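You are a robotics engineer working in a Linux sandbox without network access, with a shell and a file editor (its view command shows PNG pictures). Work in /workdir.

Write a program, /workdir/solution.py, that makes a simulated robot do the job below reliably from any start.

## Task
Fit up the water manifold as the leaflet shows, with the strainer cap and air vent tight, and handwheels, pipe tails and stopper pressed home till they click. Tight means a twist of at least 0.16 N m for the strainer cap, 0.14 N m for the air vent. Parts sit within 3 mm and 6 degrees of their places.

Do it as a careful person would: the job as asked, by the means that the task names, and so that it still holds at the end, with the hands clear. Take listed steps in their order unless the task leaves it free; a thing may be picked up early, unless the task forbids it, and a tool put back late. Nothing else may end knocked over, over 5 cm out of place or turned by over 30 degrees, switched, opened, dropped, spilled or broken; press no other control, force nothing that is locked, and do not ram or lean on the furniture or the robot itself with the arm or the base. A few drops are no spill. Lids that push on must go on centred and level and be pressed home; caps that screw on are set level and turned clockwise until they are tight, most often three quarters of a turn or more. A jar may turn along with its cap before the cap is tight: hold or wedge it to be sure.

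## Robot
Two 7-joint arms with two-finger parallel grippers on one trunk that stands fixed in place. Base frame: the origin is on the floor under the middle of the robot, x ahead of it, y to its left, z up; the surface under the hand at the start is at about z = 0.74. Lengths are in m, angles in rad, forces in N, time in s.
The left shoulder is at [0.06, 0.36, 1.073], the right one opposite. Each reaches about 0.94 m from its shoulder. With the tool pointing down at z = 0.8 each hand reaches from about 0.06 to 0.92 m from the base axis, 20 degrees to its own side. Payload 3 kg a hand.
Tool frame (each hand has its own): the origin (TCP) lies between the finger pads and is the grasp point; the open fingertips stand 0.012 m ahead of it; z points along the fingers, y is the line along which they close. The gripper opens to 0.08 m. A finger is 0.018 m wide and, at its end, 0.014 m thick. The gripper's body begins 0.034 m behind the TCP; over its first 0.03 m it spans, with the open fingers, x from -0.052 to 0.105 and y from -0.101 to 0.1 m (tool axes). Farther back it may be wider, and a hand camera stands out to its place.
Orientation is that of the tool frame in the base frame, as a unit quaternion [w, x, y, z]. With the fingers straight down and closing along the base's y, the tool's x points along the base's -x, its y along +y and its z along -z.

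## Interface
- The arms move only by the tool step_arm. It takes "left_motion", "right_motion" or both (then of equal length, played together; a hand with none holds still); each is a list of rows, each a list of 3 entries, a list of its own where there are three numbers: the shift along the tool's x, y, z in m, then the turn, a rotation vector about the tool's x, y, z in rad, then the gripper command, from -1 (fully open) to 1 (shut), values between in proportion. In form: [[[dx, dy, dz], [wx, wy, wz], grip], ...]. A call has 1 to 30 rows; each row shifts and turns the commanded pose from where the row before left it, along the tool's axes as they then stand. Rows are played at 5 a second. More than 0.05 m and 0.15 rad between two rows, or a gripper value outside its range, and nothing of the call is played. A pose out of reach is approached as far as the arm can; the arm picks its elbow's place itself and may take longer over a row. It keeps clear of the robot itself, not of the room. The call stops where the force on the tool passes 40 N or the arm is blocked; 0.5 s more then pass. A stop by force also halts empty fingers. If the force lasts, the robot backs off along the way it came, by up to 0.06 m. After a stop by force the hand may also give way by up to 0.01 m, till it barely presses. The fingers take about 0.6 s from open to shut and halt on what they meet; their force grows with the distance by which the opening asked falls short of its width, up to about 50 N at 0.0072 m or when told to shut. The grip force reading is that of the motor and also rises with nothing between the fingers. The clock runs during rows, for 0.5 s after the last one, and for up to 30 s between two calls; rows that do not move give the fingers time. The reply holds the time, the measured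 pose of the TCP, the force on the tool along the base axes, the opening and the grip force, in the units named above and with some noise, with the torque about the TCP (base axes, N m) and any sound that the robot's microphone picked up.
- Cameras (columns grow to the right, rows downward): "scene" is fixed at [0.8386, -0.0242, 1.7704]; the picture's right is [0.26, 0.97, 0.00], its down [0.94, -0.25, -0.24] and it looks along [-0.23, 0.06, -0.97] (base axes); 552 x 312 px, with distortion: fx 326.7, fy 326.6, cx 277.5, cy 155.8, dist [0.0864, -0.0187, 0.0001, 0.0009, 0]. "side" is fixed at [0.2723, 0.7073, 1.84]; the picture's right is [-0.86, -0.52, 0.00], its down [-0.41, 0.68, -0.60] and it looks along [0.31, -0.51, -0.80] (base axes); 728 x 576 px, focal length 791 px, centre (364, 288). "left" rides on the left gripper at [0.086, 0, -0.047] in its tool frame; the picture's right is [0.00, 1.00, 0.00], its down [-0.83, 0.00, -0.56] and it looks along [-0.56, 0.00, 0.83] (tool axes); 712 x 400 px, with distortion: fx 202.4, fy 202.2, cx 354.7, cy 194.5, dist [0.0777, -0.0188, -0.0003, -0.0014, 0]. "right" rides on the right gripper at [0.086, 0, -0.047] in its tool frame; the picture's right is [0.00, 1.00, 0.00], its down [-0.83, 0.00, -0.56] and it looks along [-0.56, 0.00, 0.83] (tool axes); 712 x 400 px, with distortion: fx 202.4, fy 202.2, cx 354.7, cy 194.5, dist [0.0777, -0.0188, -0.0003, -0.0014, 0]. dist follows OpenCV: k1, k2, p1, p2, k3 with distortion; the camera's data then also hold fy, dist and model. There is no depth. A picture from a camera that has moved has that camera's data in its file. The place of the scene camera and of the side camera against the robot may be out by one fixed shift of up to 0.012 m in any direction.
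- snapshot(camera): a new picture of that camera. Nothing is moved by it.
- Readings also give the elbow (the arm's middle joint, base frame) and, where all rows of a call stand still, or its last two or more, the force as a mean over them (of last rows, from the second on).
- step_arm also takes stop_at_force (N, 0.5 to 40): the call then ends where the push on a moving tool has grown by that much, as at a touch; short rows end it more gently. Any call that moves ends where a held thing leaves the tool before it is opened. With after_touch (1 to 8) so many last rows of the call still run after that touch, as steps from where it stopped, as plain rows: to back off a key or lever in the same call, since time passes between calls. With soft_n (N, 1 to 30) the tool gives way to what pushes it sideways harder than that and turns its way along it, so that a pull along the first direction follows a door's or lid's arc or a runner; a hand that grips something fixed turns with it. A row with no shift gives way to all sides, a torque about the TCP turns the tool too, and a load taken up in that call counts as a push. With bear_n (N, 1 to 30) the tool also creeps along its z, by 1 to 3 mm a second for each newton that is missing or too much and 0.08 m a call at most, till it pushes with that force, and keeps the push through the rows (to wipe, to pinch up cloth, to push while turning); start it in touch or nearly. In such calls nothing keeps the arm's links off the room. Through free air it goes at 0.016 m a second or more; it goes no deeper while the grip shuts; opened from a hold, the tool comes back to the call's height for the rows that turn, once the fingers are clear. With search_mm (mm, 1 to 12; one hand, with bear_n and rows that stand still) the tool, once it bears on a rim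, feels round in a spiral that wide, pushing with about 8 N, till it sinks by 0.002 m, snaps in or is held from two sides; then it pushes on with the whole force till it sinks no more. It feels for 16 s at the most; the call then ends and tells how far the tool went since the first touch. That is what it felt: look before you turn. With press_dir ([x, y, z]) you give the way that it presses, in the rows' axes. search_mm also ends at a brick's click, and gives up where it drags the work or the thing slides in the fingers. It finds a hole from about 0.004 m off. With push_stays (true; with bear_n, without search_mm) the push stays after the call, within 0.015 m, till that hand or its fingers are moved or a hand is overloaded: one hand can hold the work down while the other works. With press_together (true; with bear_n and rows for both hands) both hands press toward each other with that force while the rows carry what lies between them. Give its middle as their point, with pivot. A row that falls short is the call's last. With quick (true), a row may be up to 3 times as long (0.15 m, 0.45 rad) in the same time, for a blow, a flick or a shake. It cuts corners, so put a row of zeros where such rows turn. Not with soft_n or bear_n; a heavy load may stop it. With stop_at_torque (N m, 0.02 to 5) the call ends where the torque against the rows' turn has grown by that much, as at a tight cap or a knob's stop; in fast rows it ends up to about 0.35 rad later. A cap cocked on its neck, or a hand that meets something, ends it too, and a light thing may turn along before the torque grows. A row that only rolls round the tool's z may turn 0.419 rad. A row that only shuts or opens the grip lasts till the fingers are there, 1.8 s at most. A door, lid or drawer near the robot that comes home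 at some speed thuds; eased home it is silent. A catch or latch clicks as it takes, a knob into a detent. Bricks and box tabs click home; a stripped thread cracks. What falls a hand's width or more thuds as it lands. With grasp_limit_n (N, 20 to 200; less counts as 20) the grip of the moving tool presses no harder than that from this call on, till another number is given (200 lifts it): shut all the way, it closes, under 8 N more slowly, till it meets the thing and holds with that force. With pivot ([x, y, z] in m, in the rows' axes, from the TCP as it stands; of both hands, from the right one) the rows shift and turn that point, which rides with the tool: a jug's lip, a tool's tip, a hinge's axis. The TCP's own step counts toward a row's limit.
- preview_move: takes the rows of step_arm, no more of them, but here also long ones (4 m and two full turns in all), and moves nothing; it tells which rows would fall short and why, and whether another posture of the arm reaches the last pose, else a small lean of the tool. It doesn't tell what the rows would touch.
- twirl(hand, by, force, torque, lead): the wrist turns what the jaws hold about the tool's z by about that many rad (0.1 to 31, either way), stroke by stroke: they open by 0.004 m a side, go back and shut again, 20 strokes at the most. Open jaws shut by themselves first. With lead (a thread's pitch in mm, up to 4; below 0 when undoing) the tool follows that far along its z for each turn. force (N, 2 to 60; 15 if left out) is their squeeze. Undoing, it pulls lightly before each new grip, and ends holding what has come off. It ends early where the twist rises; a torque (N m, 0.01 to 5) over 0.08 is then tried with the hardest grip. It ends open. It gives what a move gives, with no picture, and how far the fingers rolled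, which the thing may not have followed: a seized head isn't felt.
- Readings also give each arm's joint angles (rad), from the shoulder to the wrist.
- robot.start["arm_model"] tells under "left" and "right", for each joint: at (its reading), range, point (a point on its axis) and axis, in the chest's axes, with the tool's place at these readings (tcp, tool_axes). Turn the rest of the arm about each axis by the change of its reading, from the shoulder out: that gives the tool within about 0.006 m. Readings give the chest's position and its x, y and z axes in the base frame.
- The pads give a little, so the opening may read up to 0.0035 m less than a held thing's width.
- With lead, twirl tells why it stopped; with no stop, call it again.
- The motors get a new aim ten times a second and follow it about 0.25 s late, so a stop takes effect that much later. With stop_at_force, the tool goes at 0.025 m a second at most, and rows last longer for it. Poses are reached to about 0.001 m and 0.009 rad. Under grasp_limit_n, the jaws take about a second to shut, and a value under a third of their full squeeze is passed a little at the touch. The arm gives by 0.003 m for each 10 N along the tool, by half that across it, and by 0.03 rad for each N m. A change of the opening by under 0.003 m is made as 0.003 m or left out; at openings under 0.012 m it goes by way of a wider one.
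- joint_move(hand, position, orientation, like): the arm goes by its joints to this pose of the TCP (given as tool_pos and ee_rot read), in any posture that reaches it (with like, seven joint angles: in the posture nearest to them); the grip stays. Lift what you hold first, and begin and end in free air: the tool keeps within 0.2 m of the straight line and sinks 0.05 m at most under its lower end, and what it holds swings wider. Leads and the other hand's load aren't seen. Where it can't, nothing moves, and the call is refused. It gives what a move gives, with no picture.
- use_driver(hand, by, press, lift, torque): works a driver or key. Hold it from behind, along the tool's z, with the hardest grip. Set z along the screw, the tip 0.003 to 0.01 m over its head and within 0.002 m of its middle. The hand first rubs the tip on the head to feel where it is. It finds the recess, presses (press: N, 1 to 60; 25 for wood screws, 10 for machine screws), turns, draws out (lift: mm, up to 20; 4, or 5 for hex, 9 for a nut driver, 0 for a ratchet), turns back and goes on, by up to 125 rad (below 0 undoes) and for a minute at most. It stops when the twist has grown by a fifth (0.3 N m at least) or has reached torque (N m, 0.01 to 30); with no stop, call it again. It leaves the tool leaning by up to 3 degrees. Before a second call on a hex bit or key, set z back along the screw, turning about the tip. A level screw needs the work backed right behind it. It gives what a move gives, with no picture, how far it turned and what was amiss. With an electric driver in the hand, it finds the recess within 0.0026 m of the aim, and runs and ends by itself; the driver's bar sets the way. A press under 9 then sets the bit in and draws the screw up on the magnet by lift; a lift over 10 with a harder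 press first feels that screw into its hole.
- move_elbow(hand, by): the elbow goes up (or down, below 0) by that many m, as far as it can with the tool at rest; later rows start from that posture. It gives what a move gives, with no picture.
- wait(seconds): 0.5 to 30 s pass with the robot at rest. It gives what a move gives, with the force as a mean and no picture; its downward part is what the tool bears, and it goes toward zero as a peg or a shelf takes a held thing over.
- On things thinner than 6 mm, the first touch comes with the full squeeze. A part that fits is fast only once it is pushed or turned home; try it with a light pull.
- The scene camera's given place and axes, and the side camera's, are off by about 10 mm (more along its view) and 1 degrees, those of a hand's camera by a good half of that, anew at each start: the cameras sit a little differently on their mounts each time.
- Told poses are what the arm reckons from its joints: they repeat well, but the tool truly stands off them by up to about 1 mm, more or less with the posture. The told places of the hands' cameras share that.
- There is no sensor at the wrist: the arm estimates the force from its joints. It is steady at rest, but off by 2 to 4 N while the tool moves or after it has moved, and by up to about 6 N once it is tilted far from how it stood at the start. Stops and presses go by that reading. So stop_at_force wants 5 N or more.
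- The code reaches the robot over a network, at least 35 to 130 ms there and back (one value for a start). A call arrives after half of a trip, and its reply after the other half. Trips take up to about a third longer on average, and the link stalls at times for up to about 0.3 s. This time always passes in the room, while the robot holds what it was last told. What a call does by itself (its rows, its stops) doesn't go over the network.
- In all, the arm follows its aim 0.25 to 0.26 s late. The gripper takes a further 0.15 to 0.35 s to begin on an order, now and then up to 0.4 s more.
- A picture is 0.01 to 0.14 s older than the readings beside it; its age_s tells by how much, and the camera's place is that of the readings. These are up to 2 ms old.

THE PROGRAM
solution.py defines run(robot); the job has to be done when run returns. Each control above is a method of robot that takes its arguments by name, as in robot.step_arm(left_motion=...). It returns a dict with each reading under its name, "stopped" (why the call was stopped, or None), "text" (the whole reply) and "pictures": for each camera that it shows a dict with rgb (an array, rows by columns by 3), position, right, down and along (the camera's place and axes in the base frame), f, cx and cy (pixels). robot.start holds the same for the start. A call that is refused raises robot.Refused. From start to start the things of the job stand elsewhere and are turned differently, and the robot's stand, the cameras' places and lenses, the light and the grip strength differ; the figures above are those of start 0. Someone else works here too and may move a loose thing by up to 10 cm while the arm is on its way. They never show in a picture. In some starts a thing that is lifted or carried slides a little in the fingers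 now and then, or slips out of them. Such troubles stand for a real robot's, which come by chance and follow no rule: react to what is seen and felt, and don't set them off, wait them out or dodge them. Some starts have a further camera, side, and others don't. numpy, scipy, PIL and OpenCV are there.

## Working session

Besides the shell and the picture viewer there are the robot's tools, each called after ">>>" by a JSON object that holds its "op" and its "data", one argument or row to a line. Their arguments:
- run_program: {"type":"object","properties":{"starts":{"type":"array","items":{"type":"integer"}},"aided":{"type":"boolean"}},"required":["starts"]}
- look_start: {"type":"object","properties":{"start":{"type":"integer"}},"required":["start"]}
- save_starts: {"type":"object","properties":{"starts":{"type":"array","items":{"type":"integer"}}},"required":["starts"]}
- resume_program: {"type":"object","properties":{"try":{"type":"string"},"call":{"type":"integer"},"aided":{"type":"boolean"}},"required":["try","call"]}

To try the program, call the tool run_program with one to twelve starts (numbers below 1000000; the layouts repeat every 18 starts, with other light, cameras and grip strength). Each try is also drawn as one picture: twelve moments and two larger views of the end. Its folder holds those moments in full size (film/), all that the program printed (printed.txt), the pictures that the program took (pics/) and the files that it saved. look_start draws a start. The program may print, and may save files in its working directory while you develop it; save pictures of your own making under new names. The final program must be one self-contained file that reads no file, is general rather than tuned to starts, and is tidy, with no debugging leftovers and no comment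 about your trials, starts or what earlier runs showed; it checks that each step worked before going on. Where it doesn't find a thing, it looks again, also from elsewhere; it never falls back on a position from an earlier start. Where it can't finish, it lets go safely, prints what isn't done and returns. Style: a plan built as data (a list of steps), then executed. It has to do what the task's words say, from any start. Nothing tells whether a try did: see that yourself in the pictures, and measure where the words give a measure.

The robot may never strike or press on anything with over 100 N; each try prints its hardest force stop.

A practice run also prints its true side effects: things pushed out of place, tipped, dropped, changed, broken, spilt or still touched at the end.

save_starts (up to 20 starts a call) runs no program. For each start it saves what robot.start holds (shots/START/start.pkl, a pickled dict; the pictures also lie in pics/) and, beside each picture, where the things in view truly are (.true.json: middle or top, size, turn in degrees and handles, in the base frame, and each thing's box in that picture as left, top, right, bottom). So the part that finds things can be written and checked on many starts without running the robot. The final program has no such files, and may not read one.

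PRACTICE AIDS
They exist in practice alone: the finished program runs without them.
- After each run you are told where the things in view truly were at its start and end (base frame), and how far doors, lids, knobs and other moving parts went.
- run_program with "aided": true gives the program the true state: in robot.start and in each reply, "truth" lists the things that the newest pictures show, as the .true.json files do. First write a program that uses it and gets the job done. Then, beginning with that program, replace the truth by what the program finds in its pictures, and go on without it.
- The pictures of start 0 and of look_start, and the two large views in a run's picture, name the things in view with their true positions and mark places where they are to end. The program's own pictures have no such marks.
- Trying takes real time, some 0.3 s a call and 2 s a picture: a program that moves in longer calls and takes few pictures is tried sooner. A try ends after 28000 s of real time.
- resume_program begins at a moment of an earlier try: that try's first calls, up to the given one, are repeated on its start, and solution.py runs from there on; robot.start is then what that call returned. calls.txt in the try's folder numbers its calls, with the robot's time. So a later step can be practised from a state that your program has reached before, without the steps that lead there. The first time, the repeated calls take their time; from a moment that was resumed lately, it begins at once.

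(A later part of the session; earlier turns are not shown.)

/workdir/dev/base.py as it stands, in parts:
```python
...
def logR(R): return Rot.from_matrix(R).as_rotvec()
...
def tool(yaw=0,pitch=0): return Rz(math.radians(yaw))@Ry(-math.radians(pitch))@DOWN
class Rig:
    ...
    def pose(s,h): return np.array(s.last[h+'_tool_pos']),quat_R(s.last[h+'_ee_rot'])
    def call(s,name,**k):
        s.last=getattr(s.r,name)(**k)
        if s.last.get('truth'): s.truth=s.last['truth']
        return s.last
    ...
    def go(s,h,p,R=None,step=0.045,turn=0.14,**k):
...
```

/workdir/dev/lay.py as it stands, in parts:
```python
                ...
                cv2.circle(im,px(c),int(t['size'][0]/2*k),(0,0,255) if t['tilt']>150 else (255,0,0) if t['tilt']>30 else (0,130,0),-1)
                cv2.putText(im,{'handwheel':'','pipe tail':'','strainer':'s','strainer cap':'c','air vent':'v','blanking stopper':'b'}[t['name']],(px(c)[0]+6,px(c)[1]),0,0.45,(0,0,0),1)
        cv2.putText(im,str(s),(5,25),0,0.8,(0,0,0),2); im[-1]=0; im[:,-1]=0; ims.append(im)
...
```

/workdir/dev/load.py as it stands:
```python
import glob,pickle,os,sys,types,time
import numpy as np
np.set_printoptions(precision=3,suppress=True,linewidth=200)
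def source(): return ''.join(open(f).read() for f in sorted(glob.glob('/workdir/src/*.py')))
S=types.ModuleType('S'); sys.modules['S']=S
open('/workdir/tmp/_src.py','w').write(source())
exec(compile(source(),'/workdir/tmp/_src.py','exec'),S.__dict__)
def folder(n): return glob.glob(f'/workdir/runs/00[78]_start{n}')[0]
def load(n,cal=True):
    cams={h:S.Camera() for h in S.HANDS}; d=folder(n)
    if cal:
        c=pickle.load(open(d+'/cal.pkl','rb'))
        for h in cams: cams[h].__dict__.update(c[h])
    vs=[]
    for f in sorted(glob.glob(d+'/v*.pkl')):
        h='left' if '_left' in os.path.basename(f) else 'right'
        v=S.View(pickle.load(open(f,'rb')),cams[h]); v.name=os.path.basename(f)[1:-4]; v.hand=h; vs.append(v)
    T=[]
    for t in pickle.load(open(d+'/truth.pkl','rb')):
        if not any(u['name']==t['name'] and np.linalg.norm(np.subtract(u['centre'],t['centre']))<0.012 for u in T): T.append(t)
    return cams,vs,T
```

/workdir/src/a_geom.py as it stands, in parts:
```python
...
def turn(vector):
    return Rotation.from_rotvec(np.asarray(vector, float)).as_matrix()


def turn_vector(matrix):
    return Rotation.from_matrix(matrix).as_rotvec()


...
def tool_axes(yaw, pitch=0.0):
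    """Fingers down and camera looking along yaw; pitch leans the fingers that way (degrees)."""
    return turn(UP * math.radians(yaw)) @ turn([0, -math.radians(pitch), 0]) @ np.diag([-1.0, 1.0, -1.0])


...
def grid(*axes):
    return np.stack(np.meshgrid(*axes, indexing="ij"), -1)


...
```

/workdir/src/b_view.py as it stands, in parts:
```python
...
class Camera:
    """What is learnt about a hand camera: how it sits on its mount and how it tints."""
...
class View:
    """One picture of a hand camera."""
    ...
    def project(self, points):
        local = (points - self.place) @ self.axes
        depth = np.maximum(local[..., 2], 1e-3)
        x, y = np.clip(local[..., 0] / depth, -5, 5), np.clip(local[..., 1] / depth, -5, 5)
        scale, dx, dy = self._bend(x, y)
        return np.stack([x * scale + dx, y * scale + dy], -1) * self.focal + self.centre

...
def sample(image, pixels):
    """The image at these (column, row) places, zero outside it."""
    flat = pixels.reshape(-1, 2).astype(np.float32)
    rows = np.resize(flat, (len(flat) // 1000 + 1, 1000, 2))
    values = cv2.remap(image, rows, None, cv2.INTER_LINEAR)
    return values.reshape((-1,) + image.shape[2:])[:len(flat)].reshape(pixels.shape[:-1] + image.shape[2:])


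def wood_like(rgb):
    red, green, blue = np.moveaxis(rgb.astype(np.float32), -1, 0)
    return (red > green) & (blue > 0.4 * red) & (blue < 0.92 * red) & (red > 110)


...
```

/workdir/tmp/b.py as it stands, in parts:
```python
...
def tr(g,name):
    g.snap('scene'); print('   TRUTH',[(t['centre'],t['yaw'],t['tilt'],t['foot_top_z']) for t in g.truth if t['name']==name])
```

View /workdir/tmp/a.png

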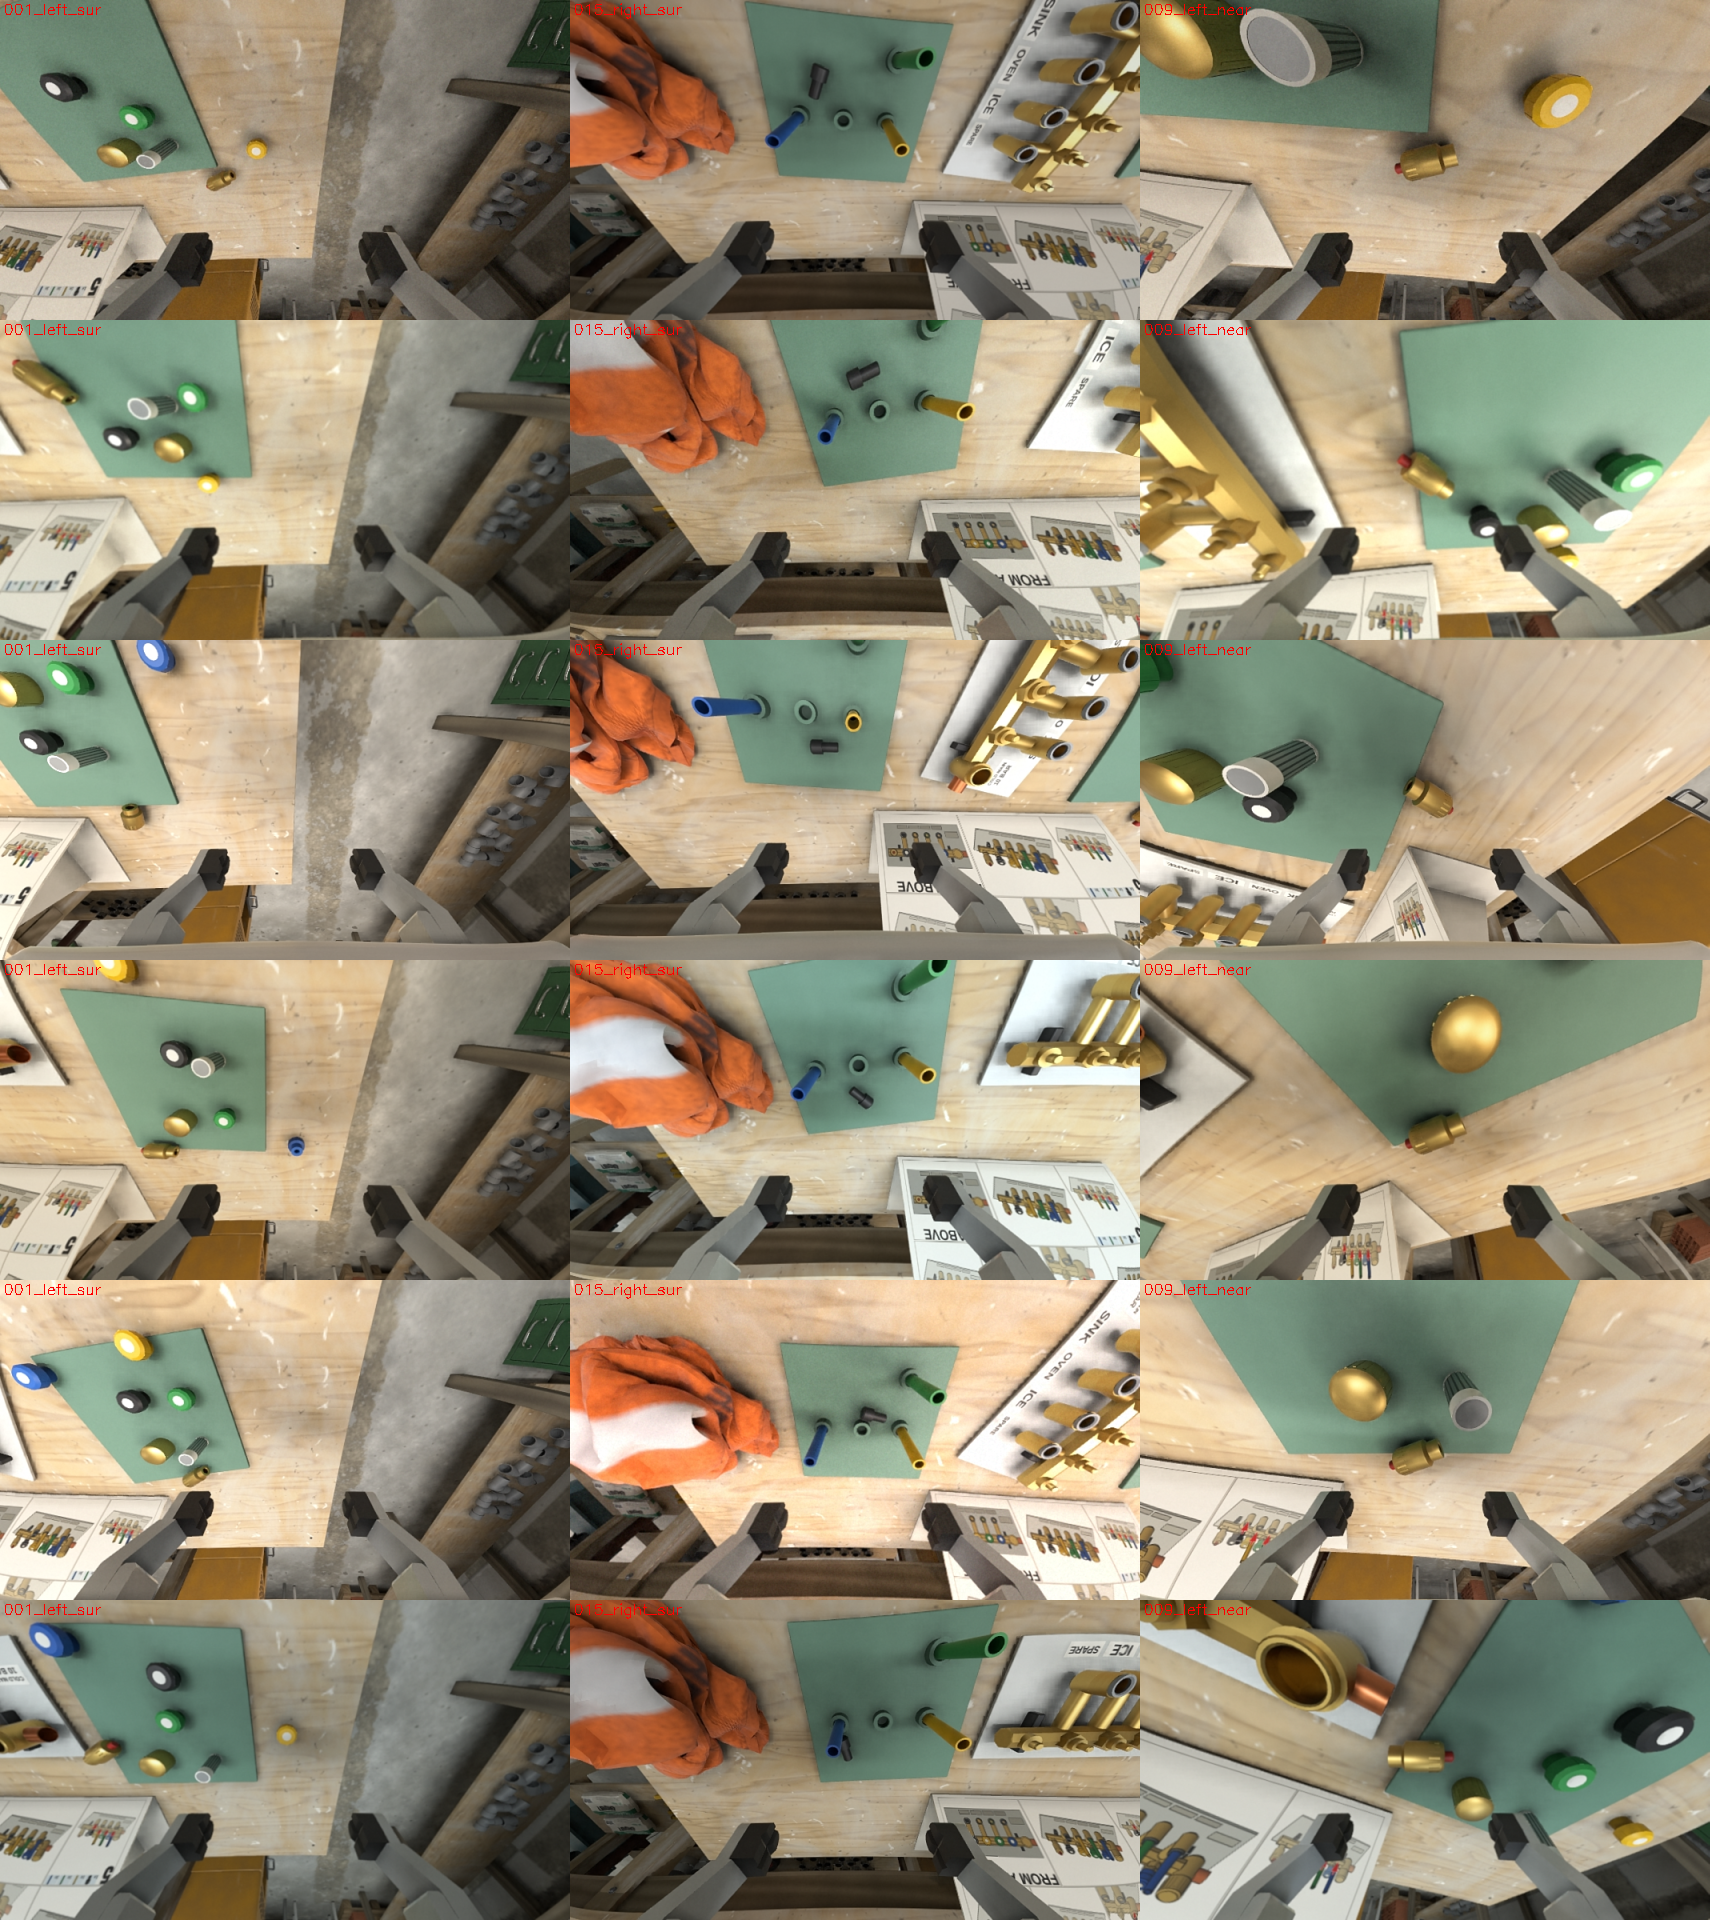

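```bash
cd /workdir && cat > dev/t_col.py <<'E'
from load import *
import cv2
def ring(c,h,r,n=24):
    a=np.arange(n)*2*np.pi/n
    return c+np.c_[r*np.cos(a),r*np.sin(a),np.full(n,h)]*1e-3
def hull(v,P,val,m):
    uv=v.project(P)
    if (((P-v.place)@v.axes)[:,2]<0.03).any(): return
    cv2.fillConvexPoly(m,cv2.convexHull(np.round(uv*8).astype(np.int32)),val,shift=3)
NAMES=['wood','board','white','brass','blue','green','yellow','black','grey','orange','red','copper']
ID={n:i+1 for i,n in enumerate(NAMES)}
out=[]
for n in range(18,36):
    cams,vs,T=load(n)
    tab=S.grid(np.arange(0.45,0.95,0.004),np.arange(-0.5,0.5,0.004),[0.74]).reshape(-1,3)
    for h in cams:
        W=[]
        for v in vs:
            if v.hand==h and 'sur' in v.name:
                c=S.sample(v.rgb,v.project(tab)); c=c[S.wood_like(c)&(c.max(1)<250)].astype(float); W.append(c/c[:,1:2])
        cams[h].w=np.median(np.vstack(W),0)
    for v in vs:
        c=S.sample(v.rgb,v.project(tab)); c=c[S.wood_like(c)].astype(float)
        v.ex=np.median(c[:,1]); v.n=v.rgb/(v.camera.w*v.ex)*np.array([1.18,1,0.78])*180
    print(n,[c.w for c in cams.values()],np.round([v.ex for v in vs]).astype(int))
    def colour(P):
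        c=np.array([S.sample(v.n.astype(np.float32),v.project(P)) for v in vs]).reshape(-1,3); c=np.median(c[c.sum(1)>0],0)
        return 'blue' if c[2]>1.3*c[1] else 'green' if c[1]>1.4*c[0] else 'yellow' if c[0]>1.8*c[2] else 'black'
    items=[]
    for t in T:
        c=np.array(t['centre'])
        if 'size' not in t: items.append((c,[(ring(c*[1,1,0]+[0,0,0.74],0,70),ring(c*[1,1,0]+[0,0,0.74],50,40),'orange')],1)); continue
        f=np.r_[c[:2],t['foot_top_z'][0]]; A=S.turn(S.UP*np.radians(t['yaw']))
        box=lambda x0,x1,y0,y1,z0,z1:(f+S.grid([x0,x1],[y0,y1],[z0,z1]).reshape(-1,3)@A.T*1e-3)
        cyl=lambda h0,h1,r,name,f=f:(ring(f,h0,r),ring(f,h1,r),name)
        if t['name']=='handwheel':
            col=colour(ring(c,5,11,8)); t['col']=col
            items.append((c,[cyl(0,12.5,10.6,col),cyl(13.5,24,15.5,col),cyl(26,27,8,None),cyl(26,27,6,'white')] if t['tilt']<20 else [cyl(3,13,15.5,col),cyl(13,27,10.6,col),cyl(26,27,5.5,None)],0))
        elif t['name']=='pipe tail':
            col=colour(np.array([c,c+[0,0,0.02],c-[0,0,0.02]])); items.append((c,[cyl(0,16,14,'board'),cyl(17,100,7.5,col),cyl(99,100,6,None)],0))
        elif t['name']=='strainer': items.append((c,[cyl(0,42,10.5,'grey'),cyl(43,56,10.5,'white'),cyl(55,56,8.5,'grey')],0))
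        elif t['name']=='strainer cap': items.append((c,[cyl(0,28,19,'brass')],0))
        elif t['name'] in('air vent','blanking stopper'):
            items.append((c,[(ring(c,-14,32),ring(c,16,32),None),(ring(c,-5,6),ring(c,5,6),'brass' if 'vent' in t['name'] else 'black')],0))
        elif 'board' in t['name']:
            items.append((c,[(box(-125,125,-125,125,0,9),)*2+(None,)]+[(box(x,x+60,y,y+60,8,8),)*2+('board',) for x in range(-120,120,60) for y in range(-120,120,60)],3))
        elif 'manif' in t['name']:
            items.append((c,[(box(x,x+85,-90,90,0,9),)*2+(None,) for x in range(-170,170,85)]+[(box(x,x+50,y,y+42,8,8),)*2+('white',) for x in range(-150,150,50) for y in (-84,-42,0,42)]+[(box(x,x+75,-50,65,8,73),)*2+(None,) for x in range(-160,140,75)]+[(box(x,x+50,28,42,25,45),)*2+('brass',) for x in range(-100,100,50)],2))
        elif 'leaflet' in t['name']: items.append((c,[(box(-220,220,-110,110,0,270),)*2+(None,)],4)); lx=c[0]-0.12
    t2=tab[tab[:,0]<0.76]
    for v in vs:
        m=np.zeros(v.rgb.shape[:2],np.uint8)
        if 'sur' in v.name:
            for x in np.arange(0.46,0.76,0.05):
                for y in np.arange(-0.45,0.4,0.05): hull(v,S.grid([x,x+0.05],[y,y+0.05],[0.74]).reshape(-1,3),1,m)
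        for c,sh,pr in sorted(items,key=lambda i:(-i[2],-np.linalg.norm((i[0]-v.place)[:2]))):
            for a,b,name in sh: hull(v,np.vstack([a,b]),ID.get(name,0),m)
        m[250:]=0
        for name,i in ID.items():
            k=cv2.erode((m==i).astype(np.uint8),np.ones((5,5),np.uint8))>0
            c=v.n[k]
            if len(c): out.append((n,name,c[np.random.default_rng(0).choice(len(c),min(len(c),150),replace=False)]))
pickle.dump(out,open('../tmp/col.pkl','wb'))
im=np.full((900,1800,3),255,np.uint8)
COL=dict(wood=(120,170,220),board=(150,160,80),white=(255,0,255),brass=(0,90,140),blue=(255,0,0),green=(0,200,0),yellow=(0,230,255),black=(0,0,0),grey=(140,140,140),orange=(0,80,255))
rng=np.random.default_rng(0)
for k in rng.permutation(len(out)):
    n,name,c=out[k]; l=np.log(c[:40]+8); u=l[:,0]-l[:,1]; w=l[:,2]-l[:,1]; L=np.log(c[:40].mean(1)+8)
    for X,Y in(((u*280+450),(350-w*220)),((w*280+1450),(900-(L-2.5)*270))):
        X=np.clip(X.astype(int),0,1798);Y=np.clip(Y.astype(int),0,898); im[Y,X]=COL[name]; im[Y+1,X]=COL[name]
for t in np.arange(-2,1.6,0.5):
    cv2.putText(im,str(t),(int(t*280+450),895),0,0.5,(0,0,0)); cv2.putText(im,str(t),(0,int(350-t*220)),0,0.5,(0,0,0)); cv2.putText(im,str(t),(int(t*280+1450),895),0,0.5,(0,0,0)); cv2.putText(im,str(t+4.5),(900,int(900-(t+2)*270)),0,0.5,(0,0,0))
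cv2.imwrite('../tmp/a.png',im)
E
cd dev; python t_col.py
```

```text
18 [array([1.111, 1.   , 0.883]), array([1.108, 1.   , 0.851])] [197 190 193 192 194 206 201 197 192 185 193 189 183 189 197 183 188 171 171 171 165 169 181 171]
19 [array([1.136, 1.   , 0.821]), array([1.105, 1.   , 0.848])] [162 170 167 169 173 173 181 166 183 171 187 187 160 194 172 161 167 176 200 185 167 174 178 162]
20 [array([1.094, 1.   , 0.822]), array([1.095, 1.   , 0.834])] [218 206 208 187 203 194 212 203 199 222 177 195 196 222 204 183 171 168 162 180 190 203]
21 [array([1.094, 1.   , 0.846]), array([1.12 , 1.   , 0.836])] [166 185 165 162 179 188 179 164 184 164 174 181 184 176 157 180 164 146 159 167 173 185 170 168 175]
22 [array([1.071, 1.   , 0.833]), array([1.072, 1.   , 0.832])] [195 197 179 188 202 192 218 195 204 223 192 187 201 219 185 178 173 173 185 191 185 187 196]
23 [array([1.126, 1.   , 0.836]), array([1.103, 1.   , 0.854])] [176 198 182 187 190 196 195 196 144 154 171 183 187 186 180 189 167 161 176 195 205 201 191 146]
24 [array([1.138, 1.   , 0.798]), array([1.059, 1.   , 0.854])] [189 193 180 203 193 208 191 195 198 184 177 176 186 185 187 208 199 186 190 210 188 185 208 190]
25 [array([1.124, 1.   , 0.829]), array([1.16 , 1.   , 0.834])] [205 208 184 209 205 204 203 191 196 196 207 186 191 198 197 215 199 209 208 210 206 211 213 209]
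26 [array([1.079, 1.   , 0.893]), array([1.126, 1.   , 0.877])] [163 161 161 160 165 169 171 162 178 164 158 172 164 168 166 160 152 171 159 162 170 175 169]
27 [array([1.111, 1.   , 0.821]), array([1.115, 1.   , 0.824])] [204 206 207 208 218 208 231 209 212 203 190 228 226 224 201 195 188 198 213 213 213 195 187]
28 [array([1.069, 1.   , 0.852]), array([1.091, 1.   , 0.841])] [160 159 155 157 168 184 168 163 155 176 157 173 166 165 169 162 165 162 150 178 161 168 177]
29 [array([1.086, 1.   , 0.838]), array([1.059, 1.   , 0.841])] [160 174 143 178 166 161 160 157 162 157 154 159 145 163 180 182 173 166 165 180 185 194 187]
30 [array([1.116, 1.   , 0.825]), array([1.164, 1.   , 0.791])] [205 208 213 198 204 226 217 199 209 195 182 203 209 205 200 213 205 206 197 217 208 212 193]
31 [array([1.127, 1.   , 0.8  ]), array([1.108, 1.   , 0.817])] [145 153 143 144 156 175 152 148 146 149 146 154 151 156 165 157 153 160 163 175 163 160 157 174]
32 [array([1.071, 1.   , 0.901]), array([1.071, 1.   , 0.88 ])] [193 209 189 198 194 201 201 196 195 184 194 190 207 191 184 182 176 189 209 198 175 207 200]
33 [array([1.017, 1.   , 0.859]), array([1.105, 1.   , 0.867])] [184 185 183 174 180 190 163 169 148 181 185 129 162 197 150 152 154 133 148 147 149 165 157]
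34 [array([1.155, 1.   , 0.822]), array([1.178, 1.   , 0.802])] [164 170 181 193 159 176 173 170 142 119 159 170 171 177 159 169 158 163 151 167 158 163 172 180]
35 [array([1.153, 1.   , 0.829]), array([1.119, 1.   , 0.836])] [185 194 184 189 207 191 210 200 183 175 186 188 188 187 223 202 198 209 200 202 190 173]
```

View /workdir/tmp/a.png

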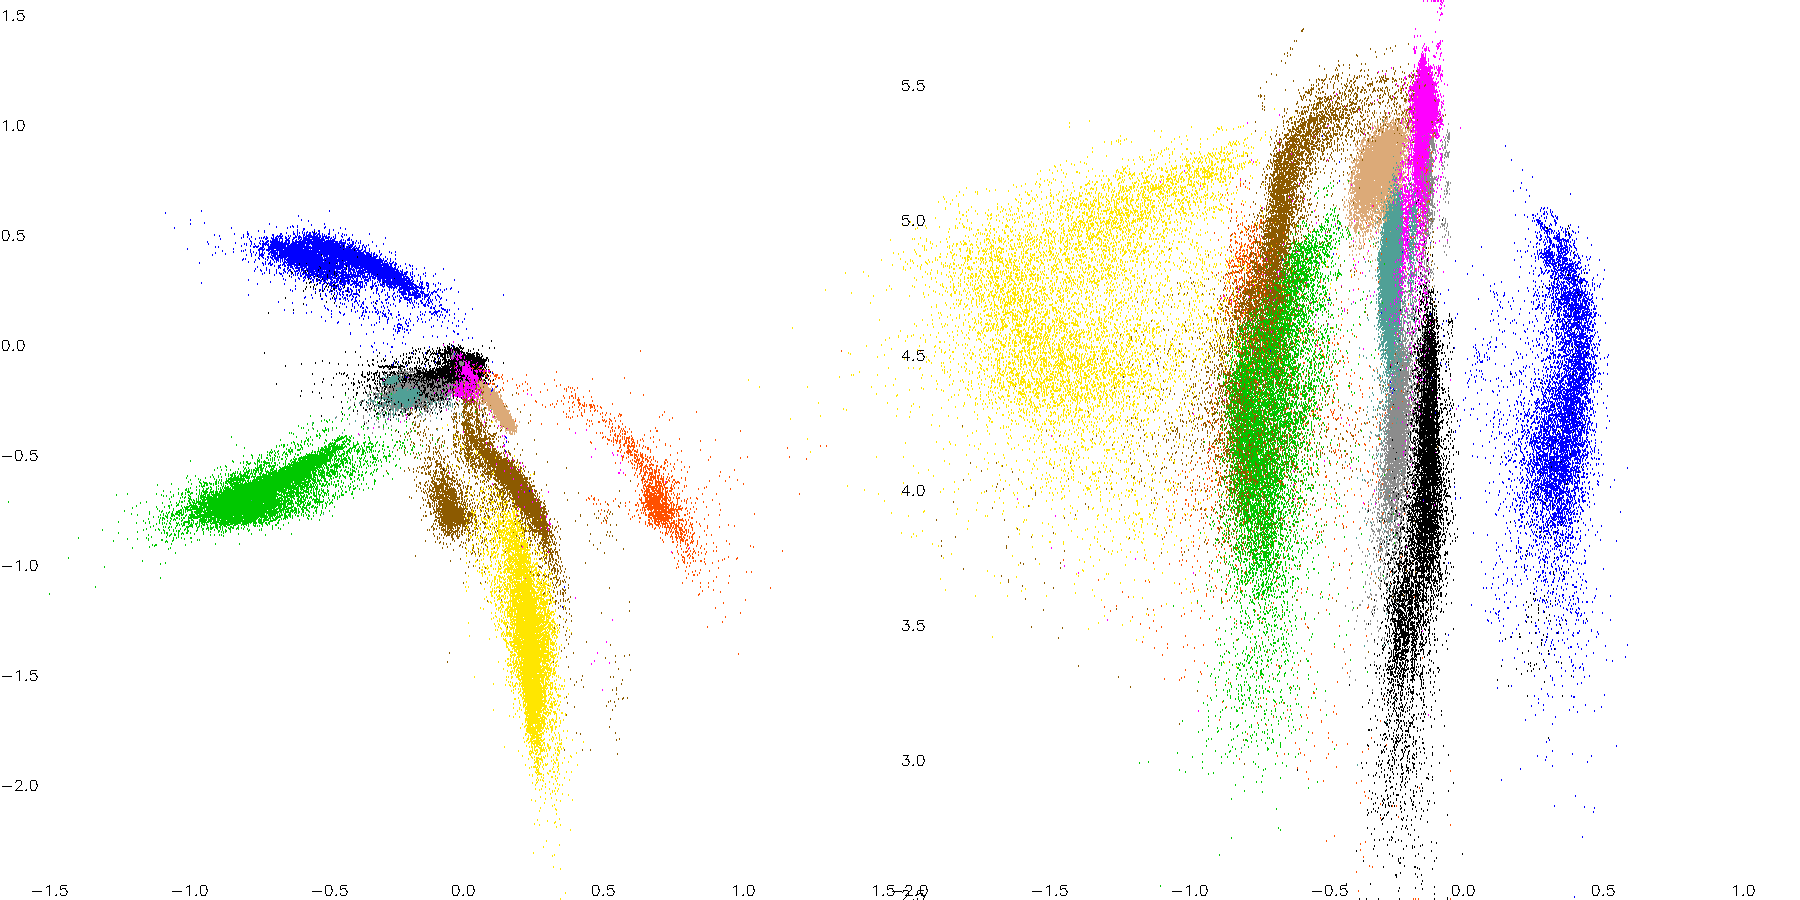

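```bash
cd /workdir && cat > dev/t_gmm.py <<'E'
import pickle,numpy as np
from scipy.cluster.vq import kmeans2
out=pickle.load(open('../tmp/col.pkl','rb'))
K=dict(wood=2,board=2,white=2,brass=5,blue=2,green=3,yellow=3,black=3,grey=3,orange=1)
def feat(c):
    c=c/np.array([1.18,1,0.78])*np.array([1.17,1,0.89]); l=np.log(c+8); return np.c_[l[:,0]-l[:,1],l[:,2]-l[:,1],l[:,1]]
for name,k in K.items():
    X=feat(np.vstack([c for n,m,c in out if m==name])); X=X[np.random.default_rng(0).permutation(len(X))[:20000]]
    mu,_=kmeans2(X*[1,1,0.4],k,minit='++',seed=1); mu=mu/[1,1,0.4]; sd=np.tile([0.1,0.1,0.3],(k,1)); w=np.ones(k)/k; nu=6
    for it in range(60):
        d=(((X[:,None]-mu)/sd)**2).sum(-1); p=w/sd.prod(1)*(1+d/nu)**(-(nu+3)/2); r=p/p.sum(1,keepdims=True); u=r*(nu+3)/(nu+d)
        mu=(u.T@X)/u.sum(0)[:,None]; sd=np.sqrt(np.einsum('nk,nkj->kj',u,(X[:,None]-mu)**2)/r.sum(0)[:,None]+np.array([0.015,0.015,0.08])**2); w=r.mean(0)
    print(name,len(X)); 
    for i in np.argsort(mu[:,2]): print('   ',np.round(w[i],2),np.round(mu[i],2).tolist(),np.round(sd[i],2).tolist())
E
cd dev; python t_gmm.py; python - <<'E'
import pickle,numpy as np
from scipy.spatial.transform import Rotation as R
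np.set_printoptions(precision=4,suppress=True,linewidth=200)
for n in (0,3,7,11,15):
    s=pickle.load(open(f'/workdir/shots/{n}/start.pkl','rb'))
    for h in('left','right'):
        q=s[h+'_ee_rot']; A=R.from_quat(q[1:]+q[:1]).as_matrix(); p=s['pictures'][h]
        print(n,h,A.T@(np.array(p['position'])-s[h+'_tool_pos']),A.T@p['along'],A.T@p['right'],p['f'],p['rgb'].shape,s['chest position'],s[h+'_tool_pos'],s['arm_model'][h]['point'][0])
E
```

```text
wood 20000
    0.44 [0.18, -0.16, 5.18] [0.02, 0.03, 0.12]
    0.56 [0.14, -0.1, 5.24] [0.02, 0.03, 0.11]
board 20000
    0.01 [-0.19, -0.1, 4.48] [0.04, 0.03, 0.3]
    0.99 [-0.17, -0.08, 4.99] [0.03, 0.03, 0.16]
white 20000
    0.11 [0.05, -0.04, 4.91] [0.04, 0.05, 0.21]
    0.89 [0.05, 0.03, 5.4] [0.02, 0.03, 0.14]
brass 20000
    0.19 [-0.0, -0.61, 4.37] [0.04, 0.09, 0.17]
    0.06 [0.34, -0.79, 4.41] [0.04, 0.15, 0.21]
    0.19 [0.27, -0.57, 4.74] [0.03, 0.05, 0.17]
    0.38 [0.22, -0.48, 5.08] [0.03, 0.04, 0.21]
    0.18 [0.09, -0.25, 5.46] [0.04, 0.13, 0.13]
blue 20000
    0.63 [-0.48, 0.56, 4.29] [0.09, 0.05, 0.29]
    0.37 [-0.26, 0.46, 4.32] [0.08, 0.06, 0.35]
green 20000
    0.49 [-0.76, -0.6, 4.58] [0.08, 0.05, 0.29]
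    0.31 [-0.65, -0.51, 4.73] [0.07, 0.05, 0.29]
    0.2 [-0.5, -0.4, 4.95] [0.09, 0.05, 0.26]
yellow 20000
    0.6 [0.29, -1.39, 4.8] [0.03, 0.17, 0.26]
    0.29 [0.26, -1.04, 4.96] [0.03, 0.12, 0.31]
    0.12 [0.2, -0.75, 5.13] [0.05, 0.11, 0.31]
black 20000
    0.29 [-0.12, -0.06, 3.55] [0.07, 0.07, 0.24]
    0.12 [0.01, 0.0, 3.85] [0.05, 0.04, 0.18]
    0.59 [0.05, 0.04, 4.21] [0.03, 0.03, 0.26]
grey 20000
    0.13 [-0.18, -0.11, 4.09] [0.05, 0.04, 0.18]
    0.59 [-0.12, -0.07, 4.37] [0.05, 0.03, 0.17]
    0.28 [0.04, 0.05, 5.17] [0.02, 0.02, 0.18]
orange 8618
    1.0 [0.71, -0.54, 4.31] [0.12, 0.17, 0.46]
0 left [ 0.0866  0.0006 -0.0474] [-0.5606 -0.0007  0.8281] [0.0005 1.     0.0013] 202.4 (400, 712, 3) [-0.0001, 0.0001, 1.073] [0.5921, 0.351, 1.0959] [0.06, 0.36, 0.0]
0 right [ 0.0853  0.0003 -0.047 ] [-0.5621  0.      0.8271] [0.0011 1.     0.0008] 202.4 (400, 712, 3) [-0.0001, 0.0001, 1.073] [0.6727, -0.1475, 1.035] [0.06, -0.36, 0.0]
3 left [ 0.0853  0.0003 -0.0476] [-0.5618  0.0012  0.8272] [0.0027 1.     0.0004] 202.4 (400, 712, 3) [0.0001, 0.0002, 1.0731] [0.5454, 0.3376, 1.1017] [0.06, 0.36, 0.0]
3 right [ 0.0857 -0.0008 -0.0467] [-0.562   0.0017  0.8271] [ 0.0028  1.     -0.0001] 202.4 (400, 712, 3) [0.0001, 0.0002, 1.0731] [0.6537, -0.2309, 1.0585] [0.06, -0.36, 0.0]
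7 left [ 0.0851 -0.0001 -0.0473] [-0.5627 -0.001   0.8266] [-0.0029  1.     -0.0007] 202.4 (400, 712, 3) [0.0, 0.0, 1.0731] [0.5009, 0.2154, 1.0609] [0.06, 0.36, 0.0]
7 right [ 0.0858 -0.0006 -0.047 ] [-0.5626 -0.0018  0.8268] [-0.003  1.     0.   ] 202.4 (400, 712, 3) [0.0, 0.0, 1.0731] [0.5897, -0.1802, 1.0837] [0.06, -0.36, 0.0]
11 left [ 0.0864 -0.0001 -0.0476] [-0.5623 -0.0007  0.8269] [-0.0013  1.      0.0001] 202.4 (400, 712, 3) [0.0, 0.0001, 1.0728] [0.6236, 0.2432, 0.9985] [0.06, 0.36, 0.0]
11 right [ 0.0856  0.0007 -0.047 ] [-0.5625  0.0004  0.8268] [ 0.0004  1.     -0.0003] 202.4 (400, 712, 3) [0.0, 0.0001, 1.0728] [0.4808, -0.2552, 0.9993] [0.06, -0.36, 0.0]
15 left [ 0.0866  0.0009 -0.0477] [-0.5615  0.0014  0.8275] [ 0.0018  1.     -0.0005] 202.4 (400, 712, 3) [0.0, -0.0001, 1.0729] [0.5876, 0.3332, 1.0178] [0.06, 0.36, 0.0]
15 right [ 0.0853  0.0005 -0.0466] [-0.5617  0.0013  0.8274] [0.0024 1.     0.0001] 202.4 (400, 712, 3) [0.0, -0.0001, 1.0729] [0.616, -0.2279, 1.0409] [0.06, -0.36, 0.0]
```

```bash
cd /workdir/dev && cat > t_mount.py <<'E'
from load import *
import re
for n in (18,25,30):
    cams,vs,T=load(n,False); L=[l for l in open(folder(n)+'/printed.txt') if ' go ' in l]
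    P=[]
    for l in L:
        m=re.findall(r'\[([^\]]*)\]',l); P.append((l.split()[0],np.array(m[0].split(),float),np.array(m[1].split(),float)*1e-3,np.radians(np.array(m[2].split(),float))))
    for h,s in(('left',1),('right',-1)):
        V=[v for v in vs if v.hand==h and 'sur' in v.name]
        for v,(x,y,z,yaw,pitch) in zip(V,((0.55,0.42,0.95,0,-30),(0.70,0.42,0.95,0,-5),(0.68,0.32,0.95,70,-20),(0.68,0.22,0.95,-80,-15),(0.55,0.10,0.95,-40,-25),(0.68,0.06,0.95,0,0),(0.55,0.2,0.93,60,10))):
            e=[p for p in P if p[0]==h and np.allclose(p[1],[x,s*y,z])][0]; R=S.tool_axes(s*yaw,pitch)@S.turn(e[3]); p=e[1]+e[2]
            a=np.radians(34.2); M=np.array([[0,1,0],[-np.cos(a),0,-np.sin(a)],[-np.sin(a),0,np.cos(a)]]).T
            print(n,h,R.T@(v.told_place-p)*1e3,np.degrees(S.turn_vector(R.T@v.told_axes@M.T)),'err',e[2]*1e3)
print({k:v for k,v in pickle.load(open(glob.glob(folder(n)+'/v003*')[0],'rb')).items() if k!='rgb'})
E
python t_mount.py | cut -c1-900
```

```text
Traceback (most recent call last):
  File "/workdir/dev/t_mount.py", line 11, in <module>
    e=[p for p in P if p[0]==h and np.allclose(p[1],[x,s*y,z])][0]; R=S.tool_axes(s*yaw,pitch)@S.turn(e[3]); p=e[1]+e[2]
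      ~~~~~~~~~~~~~~~~~~~~~~~~~~~~~~~~~~~~~~~~~~~~~~~~~~~~~~~~~^^^
IndexError: list index out of range
```

```bash
cd /workdir/dev && head -5 ../runs/007_start18/printed.txt; sed -i 's/np.allclose(p\[1\],\[x,s\*y,z\])/np.allclose(p[1],[x,s*y,z],atol=1e-3)/' t_mount.py; grep -c . ../runs/007_start18/printed.txt; ls ../runs/007_start18 | grep -v pkl; head -20 ../runs/007_start18/calls.txt | cut -c1-200
```

```text
0
calls.txt
film
film.png
pics
printed.txt
solution.py
v
1 2.0 s step_arm
2 3.8 s step_arm
3 3.9 s snapshot
4 5.3 s step_arm
5 5.3 s snapshot
6 7.8 s step_arm
7 7.8 s snapshot
8 12.2 s step_arm
9 12.3 s snapshot
10 14.1 s step_arm
11 14.2 s snapshot
12 16.0 s step_arm
13 16.0 s snapshot
14 18.3 s step_arm
15 18.3 s snapshot
16 19.3 s step_arm
17 21.1 s step_arm
18 21.2 s snapshot
19 22.2 s step_arm
20 23.4 s step_arm
```

```bash
cd /workdir/dev && cat e2.py | head -30; cat > t_mount.py <<'E'
from load import *
import re
L=[l for l in open('../runs/003_start6/printed.txt') if ' go ' in l]
P=[]
for l in L:
    m=re.findall(r'\[([^\]]*)\]',l); P.append((l.split()[0],np.array(m[0].split(),float),np.array(m[1].split(),float)*1e-3,np.radians(np.array(m[2].split(),float))))
a=np.radians(34.2); M=np.array([[0,1,0],[-np.cos(a),0,-np.sin(a)],[-np.sin(a),0,np.cos(a)]]).T
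for f in sorted(glob.glob('../runs/003_start6/v*.pkl'))[:26]:
    d=pickle.load(open(f,'rb'))
    if 'fy' not in d or d['f']>300: continue
    v=S.View(d,S.Camera()); R=v.told_axes@M.T; p=v.told_place-R@[0.086,0,-0.047]
    e=min(P,key=lambda e:np.linalg.norm(e[1]-p)); print(f[-16:],(R.T@(v.told_place-e[1]-e[2]))*1e3,d['age_s'],e[2]*1e3)
print({k:v for k,v in d.items() if k not in('rgb',)})
E
python t_mount.py | cut -c1-700
```

```text
def run(robot):
    g=Rig(robot)
    print(robot.preview_move(left_motion=[[[-0.5,0,0],[0,0,0],-1]])['text'])
    print(robot.preview_move(left_motion=[[[0,0,0],[0,0,3.0],-1],[[0,0,0],[0,0,1.0],-1]]))
    g.go('right',[0.5,-0.45,1.05],tool())
    for h,c,home in (('left',np.array([0.50,0.22,0]),[0.5,0.45,1.05]),('right',np.array([0.48,-0.3,0]),[0.5,-0.45,1.05])):
        for yaw,pitch,roll,z in ((0,0,0,0.95),(0,-30,0,0.92),(70,-20,0,0.92),(70,10,0,0.9),(-70,-20,0,0.92),(-70,10,0,0.9),(0,-10,25,0.92),(0,-10,-25,0.92)):
            g.go(h,c+[0,0,z],tool(yaw,pitch)@Rx(math.radians(roll))); g.snap(h,'_cal')
        g.go(h,home,tool())
    m=np.array([0.623,-0.066,0])
    h='right'
    g.go(h,m+[0,0,0.95],tool())
    for d,yaw,pitch in (([0.05,0,0.9],0,-34),([0.03,-0.09,0.85],0,-20),([0.03,0,0.85],0,-20),([0.03,0.09,0.85],0,-20),([-0.05,0.09,0.85],0,25),([-0.05,0,0.85],0,25),([-0.05,-0.09,0.85],0,25),
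                        ([0,-0.12,0.86],70,20),([0,0.0,0.86],90,0),([0,0.1,0.86],90,0)):
        g.go(h,m+d,tool(yaw,pitch)); g.snap(h,'_man')
    g.go(h,m+[0,0,1.0],tool(60))
    g.go(h,[0.6,-0.40,0.9],tool(0,10)); g.snap(h,'_pb')
    g.go(h,[0.73,-0.415,0.88],tool(0,0)); g.snap(h,'_pb')
    g.go(h,[0.73,-0.415,0.87],tool(90,0)); g.snap(h,'_pb')
    g.go(h,[0.73,-0.415,0.87],tool(-60,0)); g.snap(h,'_pb')
    g.go(h,[0.5,-0.45,1.05],tool())
    h='left'
    g.go(h,m+[0,0.1,0.95],tool(-60))
    for d,yaw,pitch in (([0,0.12,0.86],-80,20),([0,0.0,0.86],-90,0),([0.0,0.1,0.86],-140,0),([0.0,0.05,0.86],-180,0)):
        g.go(h,m+d,tool(yaw,pitch)); g.snap(h,'_man')
    g.go(h,m+[0,0.1,0.95],tool(-90))
    for p,yaw,pitch in (([0.567,0.235,0.80],0,0),([0.567,0.235,0.80],-90,0),([0.567,0.235,0.80],0,35),([0.664,0.319,0.83],0,0),([0.664,0.319,0.83],0,35),([0.664,0.319,0.83],-90,10),
                        ([0.763,0.245,0.83],-90,10),([0.763,0.245,0.82],0,30),([0.824,0.19,0.81],0,10),([0.824,0.19,0.81],-80,10),([0.824,0.19,0.85],-40,10),([0.822,0.439,0.84],0,0),([0.822,0.439,0.79],0,0),([0.822,0.439,0.79],0,35)):
        g.go(h,p,tool(yaw,pitch)); g.snap(h,'_part')
    g.go(h,[0.6,0.3,1.1],tool())
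000_left_cal.pkl [ 84.503  -0.555 -47.994] 0.022 [-0.9  0.1 -0.2]
001_left_cal.pkl [ 84.695  -0.141 -47.107] 0.044 [1.3 0.1 1.4]
002_left_cal.pkl [ 84.89    0.817 -44.898] 0.023 [1.3 0.1 1.4]
003_left_cal.pkl [ 85.661  -1.09  -47.362] 0.041 [-0.3 -1.   0.6]
004_left_cal.pkl [ 84.581   0.265 -45.864] 0.018 [1.3 0.1 1.4]
005_left_cal.pkl [ 86.643   1.631 -47.213] 0.031 [-0.3 -1.   0.6]
006_left_cal.pkl [ 86.685   0.25  -45.997] 0.042 [1.3 0.1 1.4]
007_left_cal.pkl [ 86.237  -0.676 -46.212] 0.04 [1.3 0.1 1.4]
08_right_cal.pkl [ 85.771  -0.571 -47.152] 0.023 [ 0.6  0.  -0.3]
09_right_cal.pkl [ 84.835  -0.661 -46.648] 0.045 [-0.6 -0.4  1.1]
10_right_cal.pkl [ 85.085  -0.478 -44.866] 0.043 [-0.6 -0.4  1.1]
11_right_cal.pkl [ 86.312  -0.246 -47.248] 0.018 [-0.1  0.3 -0.2]
12_right_cal.pkl [ 84.746   0.612 -46.6  ] 0.045 [-0.6 -0.4  1.1]
13_right_cal.pkl [ 84.464  -0.523 -47.045] 0.024 [-0.1  0.3 -0.2]
14_right_cal.pkl [ 85.396  -0.055 -46.22 ] 0.035 [-0.6 -0.4  1.1]
15_right_cal.pkl [ 84.823  -0.683 -46.894] 0.037 [-0.6 -0.4  1.1]
16_right_man.pkl [ 86.746  -0.797 -47.859] 0.026 [-0.3  0.2 -1.4]
17_right_man.pkl [ 85.581  -0.92  -47.267] 0.048 [0.1 0.1 1.6]
18_right_man.pkl [ 86.415   0.872 -46.128] 0.038 [ 1.2 -0.3  0. ]
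19_right_man.pkl [ 86.4     0.133 -46.641] 0.047 [ 0.3 -0.3  0.1]
20_right_man.pkl [ 86.026  -0.611 -47.071] 0.035 [-0.6  0.  -0.3]
21_right_man.pkl [ 85.883  -1.221 -47.006] 0.027 [-0.5  0.2 -0.5]
22_right_man.pkl [ 85.988  -1.07  -46.763] 0.042 [-0.4 -0.6  0.9]
23_right_man.pkl [ 86.871  -0.01  -47.214] 0.037 [0.7 1.4 0.2]
24_right_man.pkl [ 85.2     0.499 -47.377] 0.032 [-0.2 -1.  -0.1]
25_right_man.pkl [ 85.544   0.402 -47.392] 0.044 [ 0.6  0.5 -0.1]
{'position': array([ 0.623, -0.051,  0.907]), 'right': array([-1.   ,  0.005, -0.003]), 'down': array([0.003, 0.825, 0.565]), 'along': array([ 0.006,  0.565, -0.825]), 'f': 202.4, 'cx': 354.7, 'cy': 194.5, 'fy': 202.2, 'dist': array([ 0.078, -0.019, -0.   , -0.001,  0.   ]), 'model': 'radial', 'age_s': 0.044, 'reading': {'stopped': None, 'text': 'taken', 'taken': ''}}
```

```bash
cd /workdir && cat > dev/e7.py <<'E'
def run(robot):
    g=Rig(robot); h='left'; np.set_printoptions(precision=2,suppress=True,linewidth=200)
    a=np.radians(34.2); M=np.array([[0,1,0],[-np.cos(a),0,-np.sin(a)],[-np.sin(a),0,np.cos(a)]]).T
    def rel(tag):
        p,R=g.pose(h); c=robot.snapshot(camera=h)['pictures'][h]; C=np.array([c['right'],c['down'],c['along']]).T
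        print(tag,'tool',p*1e3,'cam in tool',R.T@(c['position']-p)*1e3,np.degrees(logR(R.T@C@M.T)),'camtool',(c['position']-C@M.T@[0.086,0,-0.047])*1e3)
    rel('start')
    for p,yaw in(([0.6,0.3,0.95],0),([0.7,0.1,0.9],40),([0.5,0.2,0.9],-70),([0.6,0.3,0.95],0)):
        g.go(h,p,tool(yaw)); rel('a'); g.call('wait',seconds=1); rel('b'); g.call('wait',seconds=1); rel('c')
    for d in([0.3,0,0],[0.3,0,0],[0.3,0,0],[0,0.3,0],[0,0.3,0],[0,0.3,0],[0,-0.5,0],[-0.5,0,0],[0,0,-5],[0,0,-5],[0.5,0.5,-5],[-0.5,-0.5,-5],[0,0,5],[0,0,-5],[0,0,-5]):
        p,R=g.pose(h); g.call('step_arm',left_motion=[[(R.T@np.array(d)*1e-3).tolist(),[0,0,0],-1]]); print(d,(g.pose(h)[0]-p)*1e3)
    rel('d')
    print(g.last['text'])
E
cat dev/base.py dev/e7.py > solution.py
```

```text
(no output)
```

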